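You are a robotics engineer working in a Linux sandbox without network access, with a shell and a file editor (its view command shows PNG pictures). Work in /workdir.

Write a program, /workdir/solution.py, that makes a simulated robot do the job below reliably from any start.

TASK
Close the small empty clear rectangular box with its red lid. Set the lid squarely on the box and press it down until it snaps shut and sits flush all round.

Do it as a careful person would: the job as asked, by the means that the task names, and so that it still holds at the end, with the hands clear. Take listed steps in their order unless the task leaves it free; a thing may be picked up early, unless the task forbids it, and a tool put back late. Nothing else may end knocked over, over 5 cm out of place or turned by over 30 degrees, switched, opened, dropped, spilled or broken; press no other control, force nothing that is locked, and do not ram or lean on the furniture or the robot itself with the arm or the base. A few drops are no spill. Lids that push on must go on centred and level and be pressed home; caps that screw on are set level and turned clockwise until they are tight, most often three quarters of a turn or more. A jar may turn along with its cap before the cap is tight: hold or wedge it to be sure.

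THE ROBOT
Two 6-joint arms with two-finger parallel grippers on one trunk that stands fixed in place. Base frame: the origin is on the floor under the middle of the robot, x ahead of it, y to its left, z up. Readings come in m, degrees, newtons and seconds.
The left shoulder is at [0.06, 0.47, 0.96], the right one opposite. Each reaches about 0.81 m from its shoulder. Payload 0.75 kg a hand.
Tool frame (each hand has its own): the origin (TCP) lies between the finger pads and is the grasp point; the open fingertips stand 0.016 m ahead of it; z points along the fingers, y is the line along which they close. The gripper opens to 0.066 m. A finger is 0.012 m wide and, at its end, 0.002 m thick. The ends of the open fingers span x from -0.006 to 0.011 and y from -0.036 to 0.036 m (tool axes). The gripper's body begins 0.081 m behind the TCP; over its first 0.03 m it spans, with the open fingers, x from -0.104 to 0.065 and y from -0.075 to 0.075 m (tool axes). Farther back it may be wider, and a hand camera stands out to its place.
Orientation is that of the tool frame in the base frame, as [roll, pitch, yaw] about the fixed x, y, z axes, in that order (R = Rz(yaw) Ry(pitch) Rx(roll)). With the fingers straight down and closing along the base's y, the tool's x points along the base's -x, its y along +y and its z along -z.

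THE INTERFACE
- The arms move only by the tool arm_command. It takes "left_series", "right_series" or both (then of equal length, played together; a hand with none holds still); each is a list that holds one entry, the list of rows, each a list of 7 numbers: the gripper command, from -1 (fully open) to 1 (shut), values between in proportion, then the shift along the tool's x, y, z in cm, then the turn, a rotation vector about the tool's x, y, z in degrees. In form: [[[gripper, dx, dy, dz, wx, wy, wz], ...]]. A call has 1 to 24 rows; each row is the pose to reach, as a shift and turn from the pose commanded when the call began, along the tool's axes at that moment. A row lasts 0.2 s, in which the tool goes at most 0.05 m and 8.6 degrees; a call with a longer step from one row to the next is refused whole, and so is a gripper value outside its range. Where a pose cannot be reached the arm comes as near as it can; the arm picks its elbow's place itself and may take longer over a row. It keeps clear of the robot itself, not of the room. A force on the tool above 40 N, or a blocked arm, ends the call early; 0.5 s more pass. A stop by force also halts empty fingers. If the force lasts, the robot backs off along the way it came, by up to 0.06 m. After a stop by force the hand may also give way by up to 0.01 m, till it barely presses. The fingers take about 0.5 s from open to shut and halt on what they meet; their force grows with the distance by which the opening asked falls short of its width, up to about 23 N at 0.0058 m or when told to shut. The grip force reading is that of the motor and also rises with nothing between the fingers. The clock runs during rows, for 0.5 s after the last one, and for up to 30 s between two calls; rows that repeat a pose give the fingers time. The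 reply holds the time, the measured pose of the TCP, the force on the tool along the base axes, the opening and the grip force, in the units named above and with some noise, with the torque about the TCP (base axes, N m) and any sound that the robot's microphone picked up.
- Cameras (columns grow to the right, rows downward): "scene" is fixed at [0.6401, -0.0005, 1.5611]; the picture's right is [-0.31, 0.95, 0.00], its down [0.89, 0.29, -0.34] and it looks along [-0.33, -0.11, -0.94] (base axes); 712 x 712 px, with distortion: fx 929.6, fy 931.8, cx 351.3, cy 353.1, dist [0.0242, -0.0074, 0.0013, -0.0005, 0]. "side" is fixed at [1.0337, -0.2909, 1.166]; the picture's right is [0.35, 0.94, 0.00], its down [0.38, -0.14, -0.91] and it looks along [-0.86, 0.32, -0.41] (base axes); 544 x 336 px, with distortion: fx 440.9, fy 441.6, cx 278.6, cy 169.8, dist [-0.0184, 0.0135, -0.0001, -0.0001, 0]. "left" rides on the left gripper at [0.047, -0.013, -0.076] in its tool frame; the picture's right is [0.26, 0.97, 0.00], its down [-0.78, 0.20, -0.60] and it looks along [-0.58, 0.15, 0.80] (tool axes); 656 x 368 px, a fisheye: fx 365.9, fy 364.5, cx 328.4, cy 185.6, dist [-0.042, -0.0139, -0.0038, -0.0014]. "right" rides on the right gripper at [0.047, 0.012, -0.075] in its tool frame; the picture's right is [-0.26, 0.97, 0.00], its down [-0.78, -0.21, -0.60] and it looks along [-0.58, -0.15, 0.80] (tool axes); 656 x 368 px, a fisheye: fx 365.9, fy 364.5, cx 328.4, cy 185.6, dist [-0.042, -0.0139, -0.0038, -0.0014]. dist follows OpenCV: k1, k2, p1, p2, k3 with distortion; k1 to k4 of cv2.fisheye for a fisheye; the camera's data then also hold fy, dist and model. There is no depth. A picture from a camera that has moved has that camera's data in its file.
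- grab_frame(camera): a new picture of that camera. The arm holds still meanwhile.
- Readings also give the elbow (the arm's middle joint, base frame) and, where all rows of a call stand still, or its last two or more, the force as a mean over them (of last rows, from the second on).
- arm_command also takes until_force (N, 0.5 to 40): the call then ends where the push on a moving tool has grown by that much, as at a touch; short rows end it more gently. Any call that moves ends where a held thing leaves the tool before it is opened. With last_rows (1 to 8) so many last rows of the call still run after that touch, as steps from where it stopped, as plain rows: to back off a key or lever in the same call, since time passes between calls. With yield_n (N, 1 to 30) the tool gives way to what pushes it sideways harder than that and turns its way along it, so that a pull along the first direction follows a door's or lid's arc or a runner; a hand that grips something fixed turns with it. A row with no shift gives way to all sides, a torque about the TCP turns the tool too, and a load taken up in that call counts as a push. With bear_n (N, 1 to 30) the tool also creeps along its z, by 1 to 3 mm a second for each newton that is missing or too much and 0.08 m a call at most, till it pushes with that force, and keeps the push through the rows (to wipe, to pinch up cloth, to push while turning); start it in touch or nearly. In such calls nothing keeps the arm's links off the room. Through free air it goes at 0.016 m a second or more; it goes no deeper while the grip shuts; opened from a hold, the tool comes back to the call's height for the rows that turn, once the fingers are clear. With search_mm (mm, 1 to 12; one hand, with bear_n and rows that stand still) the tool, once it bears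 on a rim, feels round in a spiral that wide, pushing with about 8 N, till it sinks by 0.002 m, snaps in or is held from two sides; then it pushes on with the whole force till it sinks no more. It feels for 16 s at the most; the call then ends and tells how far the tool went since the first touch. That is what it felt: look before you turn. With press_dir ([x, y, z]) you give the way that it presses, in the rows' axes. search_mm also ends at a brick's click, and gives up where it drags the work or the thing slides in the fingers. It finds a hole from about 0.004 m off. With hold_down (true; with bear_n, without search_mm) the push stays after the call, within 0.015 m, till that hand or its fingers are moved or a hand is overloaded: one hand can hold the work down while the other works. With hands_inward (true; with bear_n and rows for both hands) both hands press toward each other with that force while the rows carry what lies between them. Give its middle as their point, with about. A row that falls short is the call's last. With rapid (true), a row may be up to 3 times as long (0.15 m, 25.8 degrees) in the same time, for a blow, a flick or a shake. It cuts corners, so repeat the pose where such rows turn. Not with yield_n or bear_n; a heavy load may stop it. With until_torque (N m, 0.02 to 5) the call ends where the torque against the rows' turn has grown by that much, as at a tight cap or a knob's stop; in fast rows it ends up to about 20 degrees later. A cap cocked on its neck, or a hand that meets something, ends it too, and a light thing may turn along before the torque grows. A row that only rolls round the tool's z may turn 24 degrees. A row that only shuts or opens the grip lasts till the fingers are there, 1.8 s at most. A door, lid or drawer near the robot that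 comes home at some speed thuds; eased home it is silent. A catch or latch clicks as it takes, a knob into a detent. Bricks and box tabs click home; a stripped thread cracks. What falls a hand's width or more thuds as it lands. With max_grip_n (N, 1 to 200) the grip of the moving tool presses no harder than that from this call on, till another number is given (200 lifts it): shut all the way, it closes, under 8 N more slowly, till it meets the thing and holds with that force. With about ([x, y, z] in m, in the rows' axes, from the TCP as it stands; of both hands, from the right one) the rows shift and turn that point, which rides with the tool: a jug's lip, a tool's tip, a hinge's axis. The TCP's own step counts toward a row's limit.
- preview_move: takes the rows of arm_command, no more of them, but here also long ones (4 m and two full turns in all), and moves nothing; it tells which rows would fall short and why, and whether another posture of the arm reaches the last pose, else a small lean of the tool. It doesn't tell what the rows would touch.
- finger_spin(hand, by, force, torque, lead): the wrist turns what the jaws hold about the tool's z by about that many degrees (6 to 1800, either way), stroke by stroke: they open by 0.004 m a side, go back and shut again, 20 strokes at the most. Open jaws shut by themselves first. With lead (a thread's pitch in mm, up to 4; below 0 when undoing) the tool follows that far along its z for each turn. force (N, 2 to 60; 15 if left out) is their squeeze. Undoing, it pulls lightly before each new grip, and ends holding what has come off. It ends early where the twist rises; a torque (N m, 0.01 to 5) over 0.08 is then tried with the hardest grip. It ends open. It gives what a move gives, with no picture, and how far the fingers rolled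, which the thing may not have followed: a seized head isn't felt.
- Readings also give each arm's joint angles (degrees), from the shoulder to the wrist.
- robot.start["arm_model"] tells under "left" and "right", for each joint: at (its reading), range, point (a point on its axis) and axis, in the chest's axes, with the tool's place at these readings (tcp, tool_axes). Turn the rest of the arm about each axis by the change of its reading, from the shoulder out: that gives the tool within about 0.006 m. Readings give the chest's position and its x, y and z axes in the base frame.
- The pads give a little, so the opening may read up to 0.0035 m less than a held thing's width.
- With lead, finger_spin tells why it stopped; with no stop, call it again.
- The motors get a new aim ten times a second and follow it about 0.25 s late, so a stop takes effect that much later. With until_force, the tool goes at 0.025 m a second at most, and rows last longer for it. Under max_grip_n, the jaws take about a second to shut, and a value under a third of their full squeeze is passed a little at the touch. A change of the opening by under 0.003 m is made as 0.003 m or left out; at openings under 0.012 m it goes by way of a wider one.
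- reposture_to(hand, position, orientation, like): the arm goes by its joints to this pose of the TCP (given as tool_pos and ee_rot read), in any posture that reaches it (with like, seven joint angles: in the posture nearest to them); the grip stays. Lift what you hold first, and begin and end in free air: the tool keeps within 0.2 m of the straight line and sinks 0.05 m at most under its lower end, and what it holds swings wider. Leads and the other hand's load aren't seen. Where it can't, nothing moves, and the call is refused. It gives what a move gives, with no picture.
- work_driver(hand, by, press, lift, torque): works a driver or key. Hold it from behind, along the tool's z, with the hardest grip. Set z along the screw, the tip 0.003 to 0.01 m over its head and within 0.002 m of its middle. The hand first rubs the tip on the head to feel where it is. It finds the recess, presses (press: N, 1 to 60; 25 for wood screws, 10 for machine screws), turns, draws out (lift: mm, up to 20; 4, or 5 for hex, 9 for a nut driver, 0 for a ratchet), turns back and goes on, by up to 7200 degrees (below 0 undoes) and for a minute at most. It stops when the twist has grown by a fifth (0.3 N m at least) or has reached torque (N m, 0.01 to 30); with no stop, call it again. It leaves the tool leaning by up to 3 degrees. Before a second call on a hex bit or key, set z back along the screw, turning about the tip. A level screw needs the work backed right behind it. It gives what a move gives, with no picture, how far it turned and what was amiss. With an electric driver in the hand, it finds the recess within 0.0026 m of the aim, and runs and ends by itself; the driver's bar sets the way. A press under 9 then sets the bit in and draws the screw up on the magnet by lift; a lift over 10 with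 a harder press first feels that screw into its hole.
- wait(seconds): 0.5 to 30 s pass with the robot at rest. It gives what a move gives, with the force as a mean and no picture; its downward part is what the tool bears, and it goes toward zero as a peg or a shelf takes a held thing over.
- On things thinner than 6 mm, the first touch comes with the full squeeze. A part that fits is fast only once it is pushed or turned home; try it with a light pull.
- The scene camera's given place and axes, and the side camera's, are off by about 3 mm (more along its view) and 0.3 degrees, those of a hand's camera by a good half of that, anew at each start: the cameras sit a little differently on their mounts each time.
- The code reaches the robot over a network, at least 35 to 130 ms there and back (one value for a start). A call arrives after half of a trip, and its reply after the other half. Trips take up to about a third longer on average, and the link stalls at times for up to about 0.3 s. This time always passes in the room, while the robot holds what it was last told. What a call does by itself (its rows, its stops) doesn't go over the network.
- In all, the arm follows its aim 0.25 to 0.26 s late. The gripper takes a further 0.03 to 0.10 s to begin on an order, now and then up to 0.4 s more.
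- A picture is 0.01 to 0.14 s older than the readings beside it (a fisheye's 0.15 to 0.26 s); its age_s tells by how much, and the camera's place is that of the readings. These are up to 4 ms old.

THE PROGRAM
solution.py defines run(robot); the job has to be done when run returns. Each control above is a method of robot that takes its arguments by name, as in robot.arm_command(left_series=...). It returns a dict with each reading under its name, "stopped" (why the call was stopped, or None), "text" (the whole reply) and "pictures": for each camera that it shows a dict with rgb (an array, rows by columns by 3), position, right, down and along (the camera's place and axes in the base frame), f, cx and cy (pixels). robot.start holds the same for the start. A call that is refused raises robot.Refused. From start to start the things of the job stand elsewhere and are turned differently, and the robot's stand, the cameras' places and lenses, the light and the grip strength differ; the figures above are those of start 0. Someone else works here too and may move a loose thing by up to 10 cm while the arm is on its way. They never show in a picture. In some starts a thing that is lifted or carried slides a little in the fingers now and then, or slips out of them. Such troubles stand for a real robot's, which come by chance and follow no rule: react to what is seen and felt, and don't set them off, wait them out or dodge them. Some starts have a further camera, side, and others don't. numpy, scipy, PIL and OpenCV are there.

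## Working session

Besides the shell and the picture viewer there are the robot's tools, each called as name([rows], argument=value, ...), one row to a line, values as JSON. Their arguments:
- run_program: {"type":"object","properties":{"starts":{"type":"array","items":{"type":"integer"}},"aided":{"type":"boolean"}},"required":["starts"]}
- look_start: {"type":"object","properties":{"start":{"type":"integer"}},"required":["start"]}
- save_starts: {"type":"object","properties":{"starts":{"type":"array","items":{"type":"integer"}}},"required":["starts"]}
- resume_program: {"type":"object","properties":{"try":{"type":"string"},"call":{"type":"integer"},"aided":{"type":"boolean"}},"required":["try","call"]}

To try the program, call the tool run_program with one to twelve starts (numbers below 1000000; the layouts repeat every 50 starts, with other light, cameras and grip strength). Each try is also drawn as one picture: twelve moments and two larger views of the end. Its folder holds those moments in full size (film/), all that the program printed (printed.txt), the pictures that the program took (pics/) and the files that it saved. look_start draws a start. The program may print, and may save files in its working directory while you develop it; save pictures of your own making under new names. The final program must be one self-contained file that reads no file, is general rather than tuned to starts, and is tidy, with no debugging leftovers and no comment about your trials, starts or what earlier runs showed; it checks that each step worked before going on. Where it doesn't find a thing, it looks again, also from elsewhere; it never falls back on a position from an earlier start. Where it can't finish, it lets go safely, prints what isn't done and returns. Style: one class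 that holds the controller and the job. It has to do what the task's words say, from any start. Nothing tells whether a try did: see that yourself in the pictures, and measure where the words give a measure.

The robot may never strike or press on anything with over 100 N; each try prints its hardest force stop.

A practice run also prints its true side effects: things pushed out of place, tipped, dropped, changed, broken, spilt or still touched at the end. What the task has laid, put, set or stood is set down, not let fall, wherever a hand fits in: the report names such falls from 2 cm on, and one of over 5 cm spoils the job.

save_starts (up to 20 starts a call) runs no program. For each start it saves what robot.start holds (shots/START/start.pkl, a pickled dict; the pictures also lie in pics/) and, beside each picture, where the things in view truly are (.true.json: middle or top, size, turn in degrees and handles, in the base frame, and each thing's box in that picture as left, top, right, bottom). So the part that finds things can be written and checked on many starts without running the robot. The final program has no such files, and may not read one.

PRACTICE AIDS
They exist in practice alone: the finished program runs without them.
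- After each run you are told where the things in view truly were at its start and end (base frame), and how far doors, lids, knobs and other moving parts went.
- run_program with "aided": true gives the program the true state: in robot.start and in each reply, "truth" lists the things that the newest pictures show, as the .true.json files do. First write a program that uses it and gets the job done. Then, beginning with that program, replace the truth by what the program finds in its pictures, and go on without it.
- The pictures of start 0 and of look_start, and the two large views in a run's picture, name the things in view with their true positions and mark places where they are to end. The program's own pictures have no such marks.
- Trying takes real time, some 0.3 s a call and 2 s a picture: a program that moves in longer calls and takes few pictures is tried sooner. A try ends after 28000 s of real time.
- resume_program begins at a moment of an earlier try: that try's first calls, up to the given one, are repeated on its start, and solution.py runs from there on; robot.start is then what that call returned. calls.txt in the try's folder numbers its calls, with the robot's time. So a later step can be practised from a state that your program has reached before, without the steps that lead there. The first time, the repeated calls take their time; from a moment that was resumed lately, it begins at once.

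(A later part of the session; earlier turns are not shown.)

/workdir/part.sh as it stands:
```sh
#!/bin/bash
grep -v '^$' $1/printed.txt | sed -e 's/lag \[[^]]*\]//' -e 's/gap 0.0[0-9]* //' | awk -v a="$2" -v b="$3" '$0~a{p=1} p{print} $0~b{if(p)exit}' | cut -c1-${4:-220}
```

View /workdir/runs/024_start17/film.png

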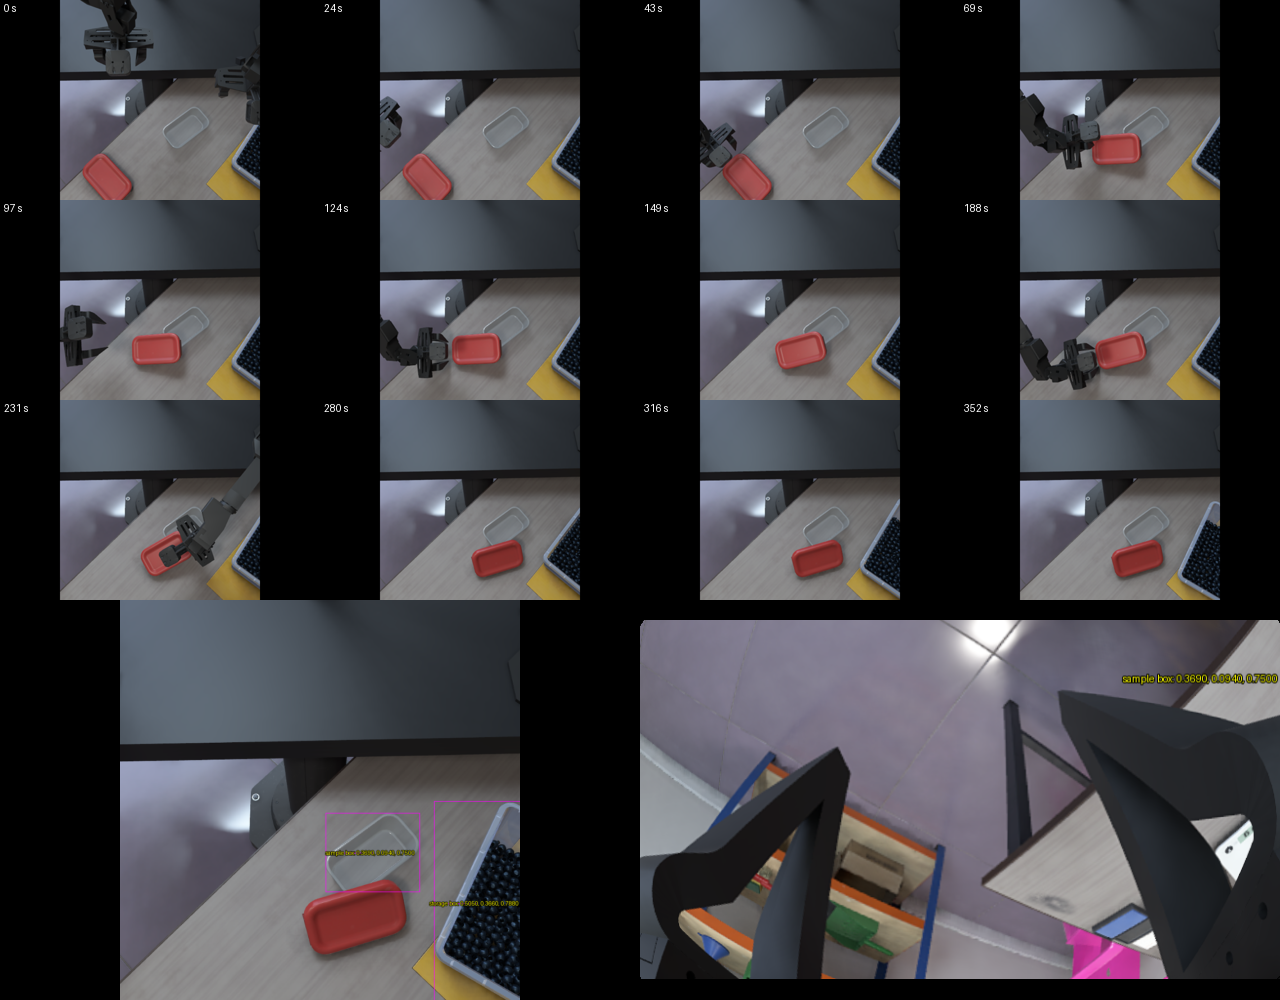

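```bash
cd /workdir && ./part.sh runs/024_start17 '== take call 3 ' '== recover call 33' 230 | sed -e 's/box \[0.3[^]]*\] 126.0 t0//' ; ./part.sh runs/024_start19 '== take call 3 ' '== recover call 21' 230 | sed -e 's/box \[0.4[^]]*\] 150.0 t0//' | tail -16
```

```text
== take call 3 t 6.4 right [ 0.526  -0.1804  0.7263] rpy [ 0.  0. 45.] 18 0 0.003
    4 r err [-1.4  1.2 -5.9  0.4  0.4 -0.2] q [ 26.  10. 105.   8.  49. -23.] F [-14.2, -7.4, -2.1]    lid [0.53, -0.177, 0.738] -135.0 t0
    5 r err [-1.2  3.6 -1.2  0.5  0.4  0.3] q [ 26.  24. 112.  14.  28. -31.] F [2.8, 2.0, 7.0]    lid [0.53, -0.177, 0.738] -135.0 t0
  [6] lid right share 0.99 [ 0.5402 -0.1911  0.7338] rpy [ 4.6 -0.7 37.2] d [ 14.1 -10.8   7.5   3.9   2.5  -7.7]   lid [0.53, -0.177, 0.738] -135.0 t0
Trouble: the lid is not where it was
== recover call 6 t 21.6
    7 r err [-2.9  0.5 -0.3  0.7 -0.   0.3] q [ 26.   9. 105.   9.  49. -25.] F [-1.4, 0.5, -10.3]    lid [0.53, -0.177, 0.738] -135.0 t0
    8 r err [ 0.7  0.9  1.6  1.1 -0.7  0.3] q [  3. -16. 115.   1.  81.   3.] F [14.3, 1.2, 3.3]    lid [0.53, -0.177, 0.738] -135.0 t0
== survey call 8 t 26.6
  [9] lid scene share 0.83 [ 0.5259 -0.1805  0.7257] rpy [ 0.1 -0.  45.1] d [-0.1 -0.5 -2.2  0.1  0.   0.1]   lid [0.53, -0.177, 0.738] -135.0 t0
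  [9] lid scene share 0.80 [ 0.5258 -0.181   0.7217] rpy [-0.5  4.7 44.9] d [-0.2 -1.  -6.1 -3.7  3.  -0.1]   lid [0.53, -0.177, 0.738] -135.0 t0
  [9] lid scene share 0.83 [ 0.5259 -0.1805  0.7257] rpy [ 0.1 -0.1 45.1] d [-0.  -0.  -0.   0.1  0.  -0. ]   lid [0.53, -0.177, 0.738] -135.0 t0
  [9] lid scene share 0.80 [ 0.5257 -0.1806  0.7222] rpy [ 4.4  5.4 44.7] d [-0.1  0.3  0.5  3.   3.9 -0.6]   lid [0.53, -0.177, 0.738] -135.0 t0
  [9] lid scene share 0.83 [ 0.5259 -0.1805  0.7258] rpy [ 0.2 -0.1 45.1] d [0.  0.  0.2 0.1 0.  0. ]   lid [0.53, -0.177, 0.738] -135.0 t0
  [9] lid scene share 0.80 [ 0.5257 -0.1807  0.7221] rpy [ 4.7  5.5 44.7] d [-0.  -0.  -0.1  0.2  0.3 -0.1]   lid [0.53, -0.177, 0.738] -135.0 t0
  box [0.366  0.0925 0.7683] rpy [  0.    0.  125.2]
== pick call 9 t 26.6
  plan 9.3 right [ 0.5259 -0.1805  0.7263] rpy [ 0.   0.  45.1] 22 6.8 s
== take call 9 t 26.6 right [ 0.5259 -0.1805  0.7263] rpy [ 0.   0.  45.1] 22 0 0.003
    10 r err [-1.9  2.  -2.5  0.5  0.6 -0.3] q [ 25.   7. 109.  11.  44. -26.] F [-13.5, -7.1, 0.0]    lid [0.53, -0.177, 0.738] -135.0 t0
    11 r err [ 0.4  0.4 -1.7  0.7  0.2 -0. ] q [ 25.  22. 117.  23.  21. -40.] F [4.3, 1.8, 6.4]    lid [0.53, -0.177, 0.738] -135.0 t0
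  [12] lid right share 0.98 [ 0.543 -0.194  0.734] rpy [ 4.3 -0.7 37.1] d [ 17.1 -13.5   7.7   3.7   2.3  -7.9]   lid [0.53, -0.177, 0.738] -135.0 t0
     cal right [ 1.5  0.2  0.7 -3.7 -0.7 -4. ] rest [ 0.3  2.7  1.1  0.4 -0.  -0.3]
    13 r err [-2.   0.9 -1.1  0.2  0.5  0.2] q [ 24.  30. 113.  32.  18. -41.] F [-10.5, -5.4, 7.0]  
  [14] lid right share 0.98 [ 0.5266 -0.1814  0.7274] rpy [-0.  -0.3 44.8] d [ 0.6 -0.9  1.1  0.2 -0.2 -0.3]   lid [0.53, -0.177, 0.738] -135.0 t0
     cal right [ 1.5  0.3  0.5 -4.  -0.4 -3.9] rest [-0.   2.6  1.3  0.4  0.1 -0.3]
    16 r err [-1.1  2.4  1.3  0.4 -0.1 -0.2] q [ 24.  33. 112.  36.  15. -45.] F [-7.5, -3.6, 6.9]  
    17 r err [-0.4  1.3 -1.9 -0.   0.2  0. ] q [ 24.  34. 112.  35.  15. -44.] F [-12.2, -3.2, 4.5]  
    18 r err [-0.2  0.2 -0.4 -0.1  0.3  0.2] q [ 24.  33. 112.  35.  16. -44.] F [7.5, 4.4, -11.5]  
  [19] lid right share 0.96 [ 0.5262 -0.1811  0.7262] rpy [-0.1  0.1 45. ] d [ 0.2 -0.6 -0.1 -0.1  0.  -0.1]   lid [0.53, -0.177, 0.738] -135.0 t0
     cal right [ 1.6  0.3  0.5 -3.9 -0.4 -4. ] rest [ 0.1  2.6  1.3  0.4 -0.  -0.3]
    20 r err [ 1.2 -0.   0.4  0.5 -0.1 -0.2] q [ 24.  34. 111.  36.  16. -45.] F [-10.3, -4.2, 8.2]  
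    21 r err [ 0.1  1.6  0.1  0.1 -0.2 -0.2] q [ 24.  34. 111.  34.  15. -43.] F [-6.3, -4.5, 5.4]  
    22 r err [ 0.7  1.2  0.1  0.2 -0.1 -0.1] q [ 24.  34. 111.  34.  15. -43.] F [-8.5, -2.1, 6.3]  
    23 r err [-0.2 -0.7  0.5 -0.3  0.1 -0.1] q [ 24.  35. 109.  30.  17. -39.] F [-13.4, -5.5, 5.5]    lid [0.53, -0.177, 0.738] -135.0 t0
    24 r err [-0.6 -1.2  0.6 -0.1  0.2 -0.1] q [ 24.  36. 109.  31.  16. -40.] F [-10.8, -5.7, 7.5]    lid [0.53, -0.177, 0.738] -135.0 t0
  [26] lid right share 0.89 [ 0.5276 -0.1792  0.7266] rpy [ 0.1 -0.2 44.9] d [-0.1 -0.5 -0.3  0.2 -0.3 -0.2]   lid [0.532, -0.176, 0.739] -135.0 t0
  held: tip front [-80.3  -0.1  -5.2] rot [  0.1 -21.6   0.2] gap 0.049
    27 r err [-1.2 -0.9 -1.5 -0.3  0.2 -0.1] q [ 24.  33. 109.  28.  18. -37.] F [12.0, 4.8, -11.6]  
== deliver call 27 t 58.9 right
  [28] lid right share 0.92 [ 0.5266 -0.181   0.7397] rpy [ 0.2  0.5 44.8] d [-0.  -0.8  0.  -0.2  0.4 -0. ]   lid [0.531, -0.177, 0.752] -135.0 t0
  held: tip front [-79.7   0.4  -5.8] rot [ -0.1 -22.    0.3] gap 0.049
== put call 28 t 58.9 right [0.366  0.0925 0.7683] rpy [  0.    0.  125.2]
== carry call 28 t 58.9 right [0.3695 0.0874 0.8391] rpy [  0.  -10.  125.2]
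    29 r err [ 0.5 -2.4  2.5 -0.2  0.1 -0. ] q [ 22.  19. 116.  43.  18. -52.] F [13.4, 6.1, -9.6]    lid [0.53, -0.179, 0.85] -135.0 t8
  [30] lid right share 0.90 [ 0.528  -0.183   0.8372] rpy [-0.  -7.6 44.7] d [ 0.7  0.6 -3.3 -1.5  1.6 -0. ]   lid [0.53, -0.179, 0.85] -135.0 t8
  held: tip front [-79.8   0.4  -5.5] rot [ -0.2 -24.2   0.3] gap 0.049
    31 r err [-0.5 -3.8 -1.9 -0.3  0.  -0.2] q [ 26.  25. 108.  55.  31. -81.] F [-13.7, -6.2, 2.8]    lid [0.476, -0.092, 0.847] -108.0 t9
  [32] lid right share 0.92 [ 0.4736 -0.096   0.8367] rpy [ 0.1 -9.8 71.6] d [-0.4 -0.6  0.3  0.1  0.1  0.2]   lid [0.476, -0.092, 0.847] -108.0 t9
  held: tip front [-79.2   0.5  -5.9] rot [ -0.4 -24.2   0.2] gap 0.049
   !! 33 stopped in row 11 (right hand): the held thing left the tool; the commanded pose is now the measured one
    33 r err [ 1.9 -5.7 -2.4 -0.8  0.1 -0.8] q [ 33.  36.  87.  46.  48. -86.] F [0.2, 0.2, 0.8]    lid [0.443, -0.013, 0.77] -92.0 t22
Trouble: the right arm was stopped: stopped in row 11 (right hand): the held thing left the tool; the commanded pose is now the measured one
== recover call 33 t 69.2
    13 r err [0.8 1.3 0.1 0.2 0.  0. ] q [ 27.  41.  97.  20.  23. -36.] F [-13.0, -5.9, 4.1]  
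    14 r err [-0.1 -1.  -0.4  0.3  0.1  0. ] q [ 27.  41.  97.  21.  23. -37.] F [14.5, 6.9, -8.6]  
    15 r err [-0.6 -1.  -0.9  0.1  0.1 -0.1] q [ 28.  42.  95.  19.  24. -35.] F [-12.8, -6.9, 4.8]    lid [0.566, -0.141, 0.738] -135.0 t0
    16 r err [ 0.2 -1.1  0.5  0.2  0.1 -0.2] q [ 28.  42.  95.  19.  24. -35.] F [-14.0, -7.5, 6.1]    lid [0.566, -0.141, 0.738] -135.0 t0
  [18] lid right share 0.83 [ 0.562  -0.1433  0.7265] rpy [ 0.9 -1.1 45.5] d [-0.9 -0.2  0.8  1.5 -0.1  0.9]   lid [0.568, -0.141, 0.739] -135.0 t0
  held: tip front [-79.9   0.7  -5.2] rot [ -1.1 -20.8  -0.7] gap 0.0488
    19 r err [-0.8  0.8 -1.5  0.   0.   0.2] q [ 28.  40.  95.  17.  26. -33.] F [9.1, 5.5, -10.1]  
== deliver call 19 t 36.9 right
  [20] lid right share 0.86 [ 0.5617 -0.1436  0.7387] rpy [ 0.1  0.3 44.7] d [ 0.7 -1.2 -1.4 -1.6  0.4 -1. ]   lid [0.567, -0.141, 0.752] -135.0 t0
  held: tip front [-79.4   0.7  -5.8] rot [ -0.1 -22.2   0.1] gap 0.0488
== hand_over call 20 t 36.9 right [0.45   0.     0.8375] rpy [  0. -10. 100.] left 14
== carry call 20 t 36.9 right [0.45   0.     0.8375] rpy [  0. -10. 100.]
   !! 21 stopped in row 6 (right hand): the held thing left the tool; the commanded pose is now the measured one
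    21 r err [  1.9  -0.6 -23.5  -2.    2.2  -0.1] q [ 27.  31. 101.  27.  23. -42.] F [-1.2, -0.4, 0.3]    lid [0.563, -0.138, 0.738] -136.0 t0
Trouble: the right arm was stopped: stopped in row 6 (right hand): the held thing left the tool; the commanded pose is now the measured one
== recover call 21 t 40.7
```

```bash
cd /workdir && ls && wc -l core.py dev.py && sed -n 1,330p core.py
```

```text
__pycache__
box.py
core.py
core_v1.py
core_v2.py
core_v3.py
crop.py
ctl.py
dev.py
ed1.py
ed2.py
ed3.py
ed4.py
ed5.py
ed6.py
ed7.py
ed8.py
ed9.py
edlib.py
eye.py
lib.py
mont.py
ob.py
ol.py
ov.py
part.sh
pics
rim.py
runs
shots
show.sh
solution.py
solution_v0.py
start0
stub.py
summ.py
t1.py
t10.py
t11.py
t12.py
t2.py
t20.py
t21.py
t22.py
t23.py
t24.py
t25.py
t26.py
t3.py
t30.py
t31.py
t32.py
t33.py
t4.py
t5.py
t6.py
t7.py
t8.py
t9.py
v
vis.py
x1.py
x2.py
  969 core.py
   66 dev.py
 1035 total
"""Close the clear box with its red lid.

The lid is wider than the gripper opens, so it is pinched by the edges of one of its end tabs.
Poses are 4 x 4 matrices in metres; small differences between poses are in mm and degrees.
"""
import itertools
from contextlib import suppress
from operator import itemgetter
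from types import SimpleNamespace

import cv2
import numpy as np
from numpy.linalg import inv, norm
from scipy.ndimage import gaussian_filter
from scipy.spatial import ConvexHull
from scipy.spatial.transform import Rotation


def pose(shift=(0, 0, 0), turn=(0, 0, 0)):
    """The pose with this origin and this rotation vector."""
    matrix = np.eye(4)
    matrix[:3, :3] = cv2.Rodrigues(np.radians(np.array(turn, float)))[0]
    matrix[:3, 3] = shift
    return matrix


def apply(matrix, points):
    return np.asarray(points) @ matrix[:3, :3].T + matrix[:3, 3]


def unit(vectors):
    return vectors / norm(vectors, axis=-1, keepdims=True)


def between(start, end):
    """The shift and the turn, in the outer frame's axes, that lead from one pose to another."""
    turn = Rotation.from_matrix(end[:3, :3] @ start[:3, :3].T).as_rotvec(degrees=True)
    return np.r_[1000 * (end[:3, 3] - start[:3, 3]), turn]


def moved(start, step):
    """The pose that such a shift and turn lead to."""
    return pose(start[:3, 3] + np.asarray(step[:3]) / 1000, step[3:]) @ pose(-start[:3, 3]) @ start


def raised(start, height):
    return pose((0, 0, height)) @ start


def levelled(start, height):
    """The level pose at this height that has the same place and heading."""
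    return pose((*start[:2, 3], height), (0, 0, np.degrees(np.arctan2(start[1, 0], start[0, 0]))))


def tilt(matrix):
    return np.degrees(np.arccos(np.clip(matrix[2, 2], -1, 1)))


def ring(length, width, radius, height, spacing):
    """Points round a level rounded rectangle, and their outward directions."""
    a, b, arc = length / 2 - radius, width / 2 - radius, radius * np.pi / 2
    count = round((a + b + arc) / spacing)
    run = (np.arange(count) + 0.5) * (a + b + arc) / count
    angle = np.clip((run - b) / radius, 0, np.pi / 2)
    out = np.c_[np.cos(angle), np.sin(angle), np.zeros(count)]
    points = np.c_[a - np.maximum(run - b - arc, 0), np.minimum(run, b), np.full(count, height)]
    return [np.vstack([q, q[::-1] * [-1, 1, 1], q * [-1, -1, 1], q[::-1] * [1, -1, 1]])
            for q in (points + radius * out, out)]


class BoxCloser:
    # The lid's frame lies in the middle of its skirt's lower edge, x along its length.
    LID = (0.170, 0.098, 0.030)
    LID_HEIGHT, LID_FLOOR, TAB_DROP, TAB_WIDTH = 0.017, 0.013, 0.010, 0.050
    # The box's frame is that of a lid lying loose in its seat. The rim is a round bead.
    RIM, RIM_HEIGHT, BEAD = (0.157, 0.085, 0.0235), 0.0055, (0.0025, 0.0035)
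    SEAT_HEIGHT = 0.052
    # The lid is carried, and its held end hooked over the rim, with its far end raised by this angle.
    LEAN = 10

    # The corners of a fingertip in the tool's frame, and the tool with its fingers down.
    TIP_FRONT, TIP_REAR = np.array([-0.0013, 0, 0.016]), np.array([0.009, 0, 0.016])
    OPEN, AJAR, SHUT = -1.0, -0.85, 1.0
    DOWN, ABOUT_FACE = pose(turn=(0, 180, 0)), pose(turn=(0, 0, 180))
    PITCHES = (26, 22, 18, 14, 10)
    SAFE_HEIGHT, HAND_OVER_COST = 0.22, 3
    MIDDLE = np.array([0.45, 0, 0])  # Both hands reach well here.
    # The hand's camera, and the (x, z) that it has to stay ahead of or above: the robot's own platform.
    LENS, PLATFORM = np.array([0.047, 0, -0.075]), (0.195, 0.845)
    HAND = np.array([(x, side * y, z) for side in (1, -1) for x, y, z in (
        (0.009, 0.036, 0.016), (0.015, 0.05, -0.03), (0.02, 0.075, -0.081), (0.065, 0.03, -0.081), (-0.104, 0.03, -0.081))])

    def __init__(self, robot):
        self.robot, self.reading = robot, robot.start
        self.arms = [self.make_arm(name) for name in ("right", "left")]
        self.lid_parts = self.make_lid()
        self.table = self.box = self.lid = self.spot = self.holder = None
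        self.placed = self.snapped = self.box_stayed = False
        self.pulls = self.troubles = self.hitches = 0

    def call(self, control, **arguments):
        try:
            reply = getattr(self.robot, control)(**arguments)
        except self.robot.Refused as refusal:
            raise RuntimeError(f"a call was refused: {refusal}") from refusal
        self.snapped |= any(line.startswith("heard") and "snap" in line for line in reply["text"].splitlines())
        return reply

    # ---- Arms ----

    def make_arm(self, name):
        model, used = self.reading["arm_model"][name], [0, 1, 3, 4, 5, 6]
        chest = np.array(self.reading["chest position"])
        home = pose(chest + model["tcp"], Rotation.from_matrix(np.transpose(model["tool_axes"])).as_rotvec(degrees=True))
        arm = SimpleNamespace(
            name=name, used=used, home=home, zero=np.array(model["at"])[used], limits=np.array(model["range"])[used],
            points=np.array(model["point"])[used] + chest, axes=unit(np.array(model["axis"])[used]),
            lag=np.array([[-0.15, -1.6, -0.1, 0, -0.5, 0], [0.15, 0.7, 0.5, 0, -0.1, 0]]), way=np.zeros(6, int),
            offsets=np.zeros(6), bias=np.eye(4), mount=None, grip=self.OPEN, held=None, setbacks=[])
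        arm.aim = self.read_pose(arm)
        return arm

    def read_pose(self, arm):
        turn = Rotation.from_euler("xyz", self.reading[arm.name + "_ee_rot"], degrees=True)
        return pose(self.reading[arm.name + "_tool_pos"], turn.as_rotvec(degrees=True))

    def tool(self, arm):
        """Where the tool is: its reading, put right by what the cameras have shown."""
        return self.forward(arm, self.joints(arm) + arm.offsets)[0] @ arm.bias

    def calibrate(self, arm, tool):
        """Take this for the tool's true pose. Most of the difference is put down to the joints."""
        angles = self.joints(arm)
        read, jacobian = self.forward(arm, angles)
        weighted, prior = jacobian.T / np.repeat([4, 0.7], 3) ** 2, np.diag(np.array([1, 1, 1.5, 2.5, 2.5, 2.5]) ** -2)
        arm.offsets = np.linalg.solve(weighted @ jacobian + prior, weighted @ between(read, tool))
        arm.bias = inv(self.forward(arm, angles + arm.offsets)[0]) @ tool

    def joints(self, arm):
        angles = np.array(self.reading[arm.name + "_joint angles"])[arm.used]
        exact = self.inverse(arm, self.read_pose(arm), angles)
        return angles if exact is None else exact

    @staticmethod
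    def forward(arm, angles):
        """The tool's pose at these joint angles, and its Jacobian."""
        link, axes, points = np.eye(4), [], []
        for axis, point, angle in zip(arm.axes, arm.points, angles - arm.zero):
            axes.append(link[:3, :3] @ axis)
            points.append(apply(link, point))
            turn = pose(turn=axis * angle)
            turn[:3, 3] = point - turn[:3, :3] @ point
            link = link @ turn
        tool = link @ arm.home
        return tool, np.c_[np.radians(1000 * np.cross(axes, tool[:3, 3] - points)), axes].T

    @staticmethod
    def reach(arm, tool):
        """The way from the shoulder to the wrist."""
        return apply(tool @ inv(arm.home), arm.points[4]) - arm.points[1]

    def inverse(self, arm, goal, near=None):
        """Joint angles for a pose, or None. With no posture to be near to, the wrist bends down."""
        wrist = self.reach(arm, goal)
        if norm(wrist) > 0.61:
            return None
        angles = near
        if near is None:
            waist = np.degrees(np.arctan2(wrist[1], wrist[0]))
            heading = np.degrees(np.arctan2(-goal[1, 0], -goal[0, 0]))
            side = np.sign(arm.axes[0, 2])
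            angles = np.array([side * waist, 20, 90, 0, 60, (side * (waist - heading) + 180) % 360 - 180])
        weights = np.array([1, 1, 1, 3, 3, 3])
        for _ in range(30):
            tool, jacobian = self.forward(arm, angles)
            error, jacobian = between(tool, goal) * weights, jacobian * weights[:, None]
            if norm(error) < 0.05:
                if near is None and angles[4] < 0:
                    angles = (angles * [1, 1, 1, 1, -1, 1] + [180, 180, 180, 0, 180, 0]) % 360 - 180
                return angles if np.all((angles > arm.limits[:, 0]) & (angles < arm.limits[:, 1])) else None
            step = np.linalg.solve(jacobian.T @ jacobian + 0.01 * np.eye(6), jacobian.T @ error)
            angles = angles + step * min(1, 25 / abs(step).max())
        return None

    def send(self, arm, aims):
        """Command a series of tool poses, as they read."""
        rows = [arm.aim]
        for aim in aims:
            start, step = rows[-1], between(rows[-1], aim)
            count = int(max(norm(step[:3]) / 45, norm(step[3:]) / 8)) + 1
            rows += [moved(start, step * (k + 1) / count) for k in range(count)]
        for first in range(1, len(rows), 24):
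            part = rows[first:first + 24]
            steps = [between(np.eye(4), inv(arm.aim) @ row) / [10, 10, 10, 1, 1, 1] for row in part]
            series = {arm.name + "_series": [[[arm.grip, *step.tolist()] for step in steps]]}
            self.reading = self.call("arm_command", **series)
            arm.aim = part[-1]
            if self.reading["stopped"]:
                arm.aim = self.read_pose(arm)
                raise RuntimeError(f"the {arm.name} arm was stopped: {self.reading['stopped']}")

    @staticmethod
    def eased(count):
        """Parts of a way of so many strides, with a gentle start and end: the soft joints overshoot otherwise."""
        strides = np.r_[0.5, np.ones(count - 1), 0.4, 0.1]
        return np.cumsum(strides) / strides.sum()

    def follow(self, arm, postures, learn=False):
        """Pass through joint postures. Each joint is aimed past its goal by the lag that it has shown."""
        last, aims, each = self.joints(arm), [], np.arange(6)
        moving = abs(postures - last).max(0) > 0.05
        for posture in postures:
            arm.way = np.where(moving, posture > last, arm.way)
            aimed, last = posture + arm.lag[arm.way, each], posture
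            aims.append(self.forward(arm, aimed)[0])
        self.send(arm, aims + aims[-1:])
        if learn:
            change = np.clip(last - self.joints(arm), -1.5, 1.5)
            arm.lag[arm.way[:3], each[:3]] += (change * moving)[:3]
            arm.lag[:, 3:] = np.clip(arm.lag[:, 3:] + 0.4 * change[3:], -2, 2)

    def move(self, arm, goal, stride=20, about=np.eye(4), learn=False):
        """Move a frame that rides with the tool straight to a pose, at most stride mm a row."""
        start = self.tool(arm) @ about
        step, postures = between(start, goal), [self.joints(arm) + arm.offsets]
        for part in self.eased(int(max(norm(step[:3]), 5 * norm(step[3:])) / stride) + 1):
            postures.append(self.inverse(arm, moved(start, step * part) @ inv(arm.bias @ about), postures[-1]))
            if postures[-1] is None:
                raise RuntimeError(f"the {arm.name} arm cannot reach along that way")
        self.follow(arm, postures[1:] - arm.offsets, learn)

    def settle(self, arm, goal, tolerance, stride=10, about=np.eye(4), tries=5):
        """Move until the frame is within so many mm of the pose; returns what is left."""
        for _ in range(tries):
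            self.move(arm, goal, stride, about, learn=True)
            error = between(self.tool(arm) @ about, goal)
            left = np.hypot(norm(error[:3]), norm(error[3:]))
            if left < tolerance:
                break
        if left > 10:
            raise RuntimeError(f"something holds the {arm.name} arm back")
        return left

    def aloft(self, arm, tool):
        """The pose above this one at a safe height, drawn in if the arm would be stretched there."""
        height = 0.96 if self.table is None else self.table + self.SAFE_HEIGHT
        tool = raised(tool, max(0, height - tool[2, 3]))
        wrist = self.reach(arm, tool)
        return pose(unit(wrist) * min(0, 0.56 - norm(wrist))) @ tool

    def travel(self, arm, goal):
        """Take an empty hand to a pose by way of a safe height."""
        arm.offsets, arm.bias = np.zeros(6), np.eye(4)
        here, above = self.tool(arm), self.aloft(arm, goal)
        if self.aloft(arm, here)[2, 3] > here[2, 3] + 0.02:
            self.move(arm, self.aloft(arm, here), 30)
        start, end = self.joints(arm), self.inverse(arm, above)
        if end is None:
            raise RuntimeError(f"the {arm.name} arm cannot reach that place")
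        self.follow(arm, start + np.outer(self.eased(int(abs(end - start).max() / 5) + 1), end - start))
        if not np.allclose(above, goal):
            self.move(arm, goal, 25)

    def park(self, arm):
        goal = pose((0.33, 0.96 * arm.points[1, 1], 1.02)) @ self.DOWN
        if norm(between(self.tool(arm), goal)[:3]) > 40:
            self.travel(arm, goal)

    def free_arms(self):
        return [arm for arm in self.arms if arm is not self.holder]

    def park_arms(self):
        for arm in self.free_arms():
            self.park(arm)

    def swing(self, arm, angle):
        """Turn the whole arm outward about its base."""
        turn = np.eye(6)[0] * angle * np.sign(arm.points[1, 1] * arm.axes[0, 2])
        self.follow(arm, self.joints(arm) + np.outer(self.eased(round(abs(angle) / 2.5)), turn))

    def set_grip(self, arm, grip):
        arm.grip = grip
        self.send(arm, [arm.aim] * 5)

    def holds_tab(self, arm):
        return -0.0035 < self.reading[arm.name + "_finger_gap"] - self.TAB_WIDTH < 0.0005

    # ---- Pictures ----

    def look(self, camera):
        """A new picture; a hand's camera is placed by the corrected tool pose."""
        view = self.make_view(self.call("grab_frame", camera=camera)["pictures"][camera])
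        for arm in self.arms:
            if arm.name == camera:
                view.pose = inv(self.read_pose(arm)) @ view.pose
                if arm.mount is None and arm.grip == self.OPEN:
                    tips = self.fit(view, np.eye(4), self.finger_outline, self.dark_edges, (22, 12, 6, 3, 3), (3, 0.15))
                    arm.mount = inv(tips.pose) if tips.share > 0.8 else None
                view.pose = (np.eye(4) if arm.mount is None else arm.mount) @ view.pose
                self.mask_fingers(view, self.reading[camera + "_finger_gap"])
                view.pose = self.tool(arm) @ view.pose
        return view

    def mask_fingers(self, view, gap):
        runs = np.linspace(0, 4, 9)[:, None]
        for side in (1, -1):
            edges = [self.TIP_FRONT + runs * [-0.0036, 0, -0.02], self.TIP_REAR + runs * [0.0047, 0.0064 * side, -0.02]]
            finger = np.vstack([edges[0], edges[1] + [0, 0.002 * side, 0]]) + [0, side * gap / 2, 0]
            view.clear &= ~self.region(view, finger, 4)

    def region(self, view, points, margin):
        """The pixels that a convex thing covers, grown or shrunk by a margin."""
        mask = np.zeros(view.clear.shape, np.uint8)
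        cv2.fillConvexPoly(mask, cv2.convexHull(self.project(view, points).round().astype(np.int32)), 1)
        return (cv2.dilate if margin > 0 else cv2.erode)(mask, np.ones((2 * abs(margin) + 1,) * 2)) > 0

    def lid_colour(self, view, lid):
        """How much each pixel's colour is one that the lid shows in this picture; glare turns it pale."""
        red, green, blue = cv2.split(view.rgb)
        bins = np.clip([green / 12, (red - green) / 3 + 4, (green - blue) / 3 + 10], 0, 21).astype(int)
        bins, points = np.ravel_multi_index(bins, (22,) * 3), apply(lid, np.vstack(self.lid_parts))
        inside, around = self.region(view, points, -5), self.region(view, points, 60) & ~self.region(view, points, 16)
        own, other = (gaussian_filter(np.bincount(bins[mask & view.clear], minlength=22 ** 3).reshape(22, 22, 22) / 1.0, 0.7)
                      for mask in (inside, around))
        learnt = (own / (own + 2 * other + 0.5)).ravel()[bins] * (red - green > 12)
        return np.maximum(view.red, 0.3 * learnt).astype(np.float32)

    def views(self):
        """Pictures of the table, as many as are asked for: from the scene camera, then from the free hands."""
        yield self.look("scene")
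```

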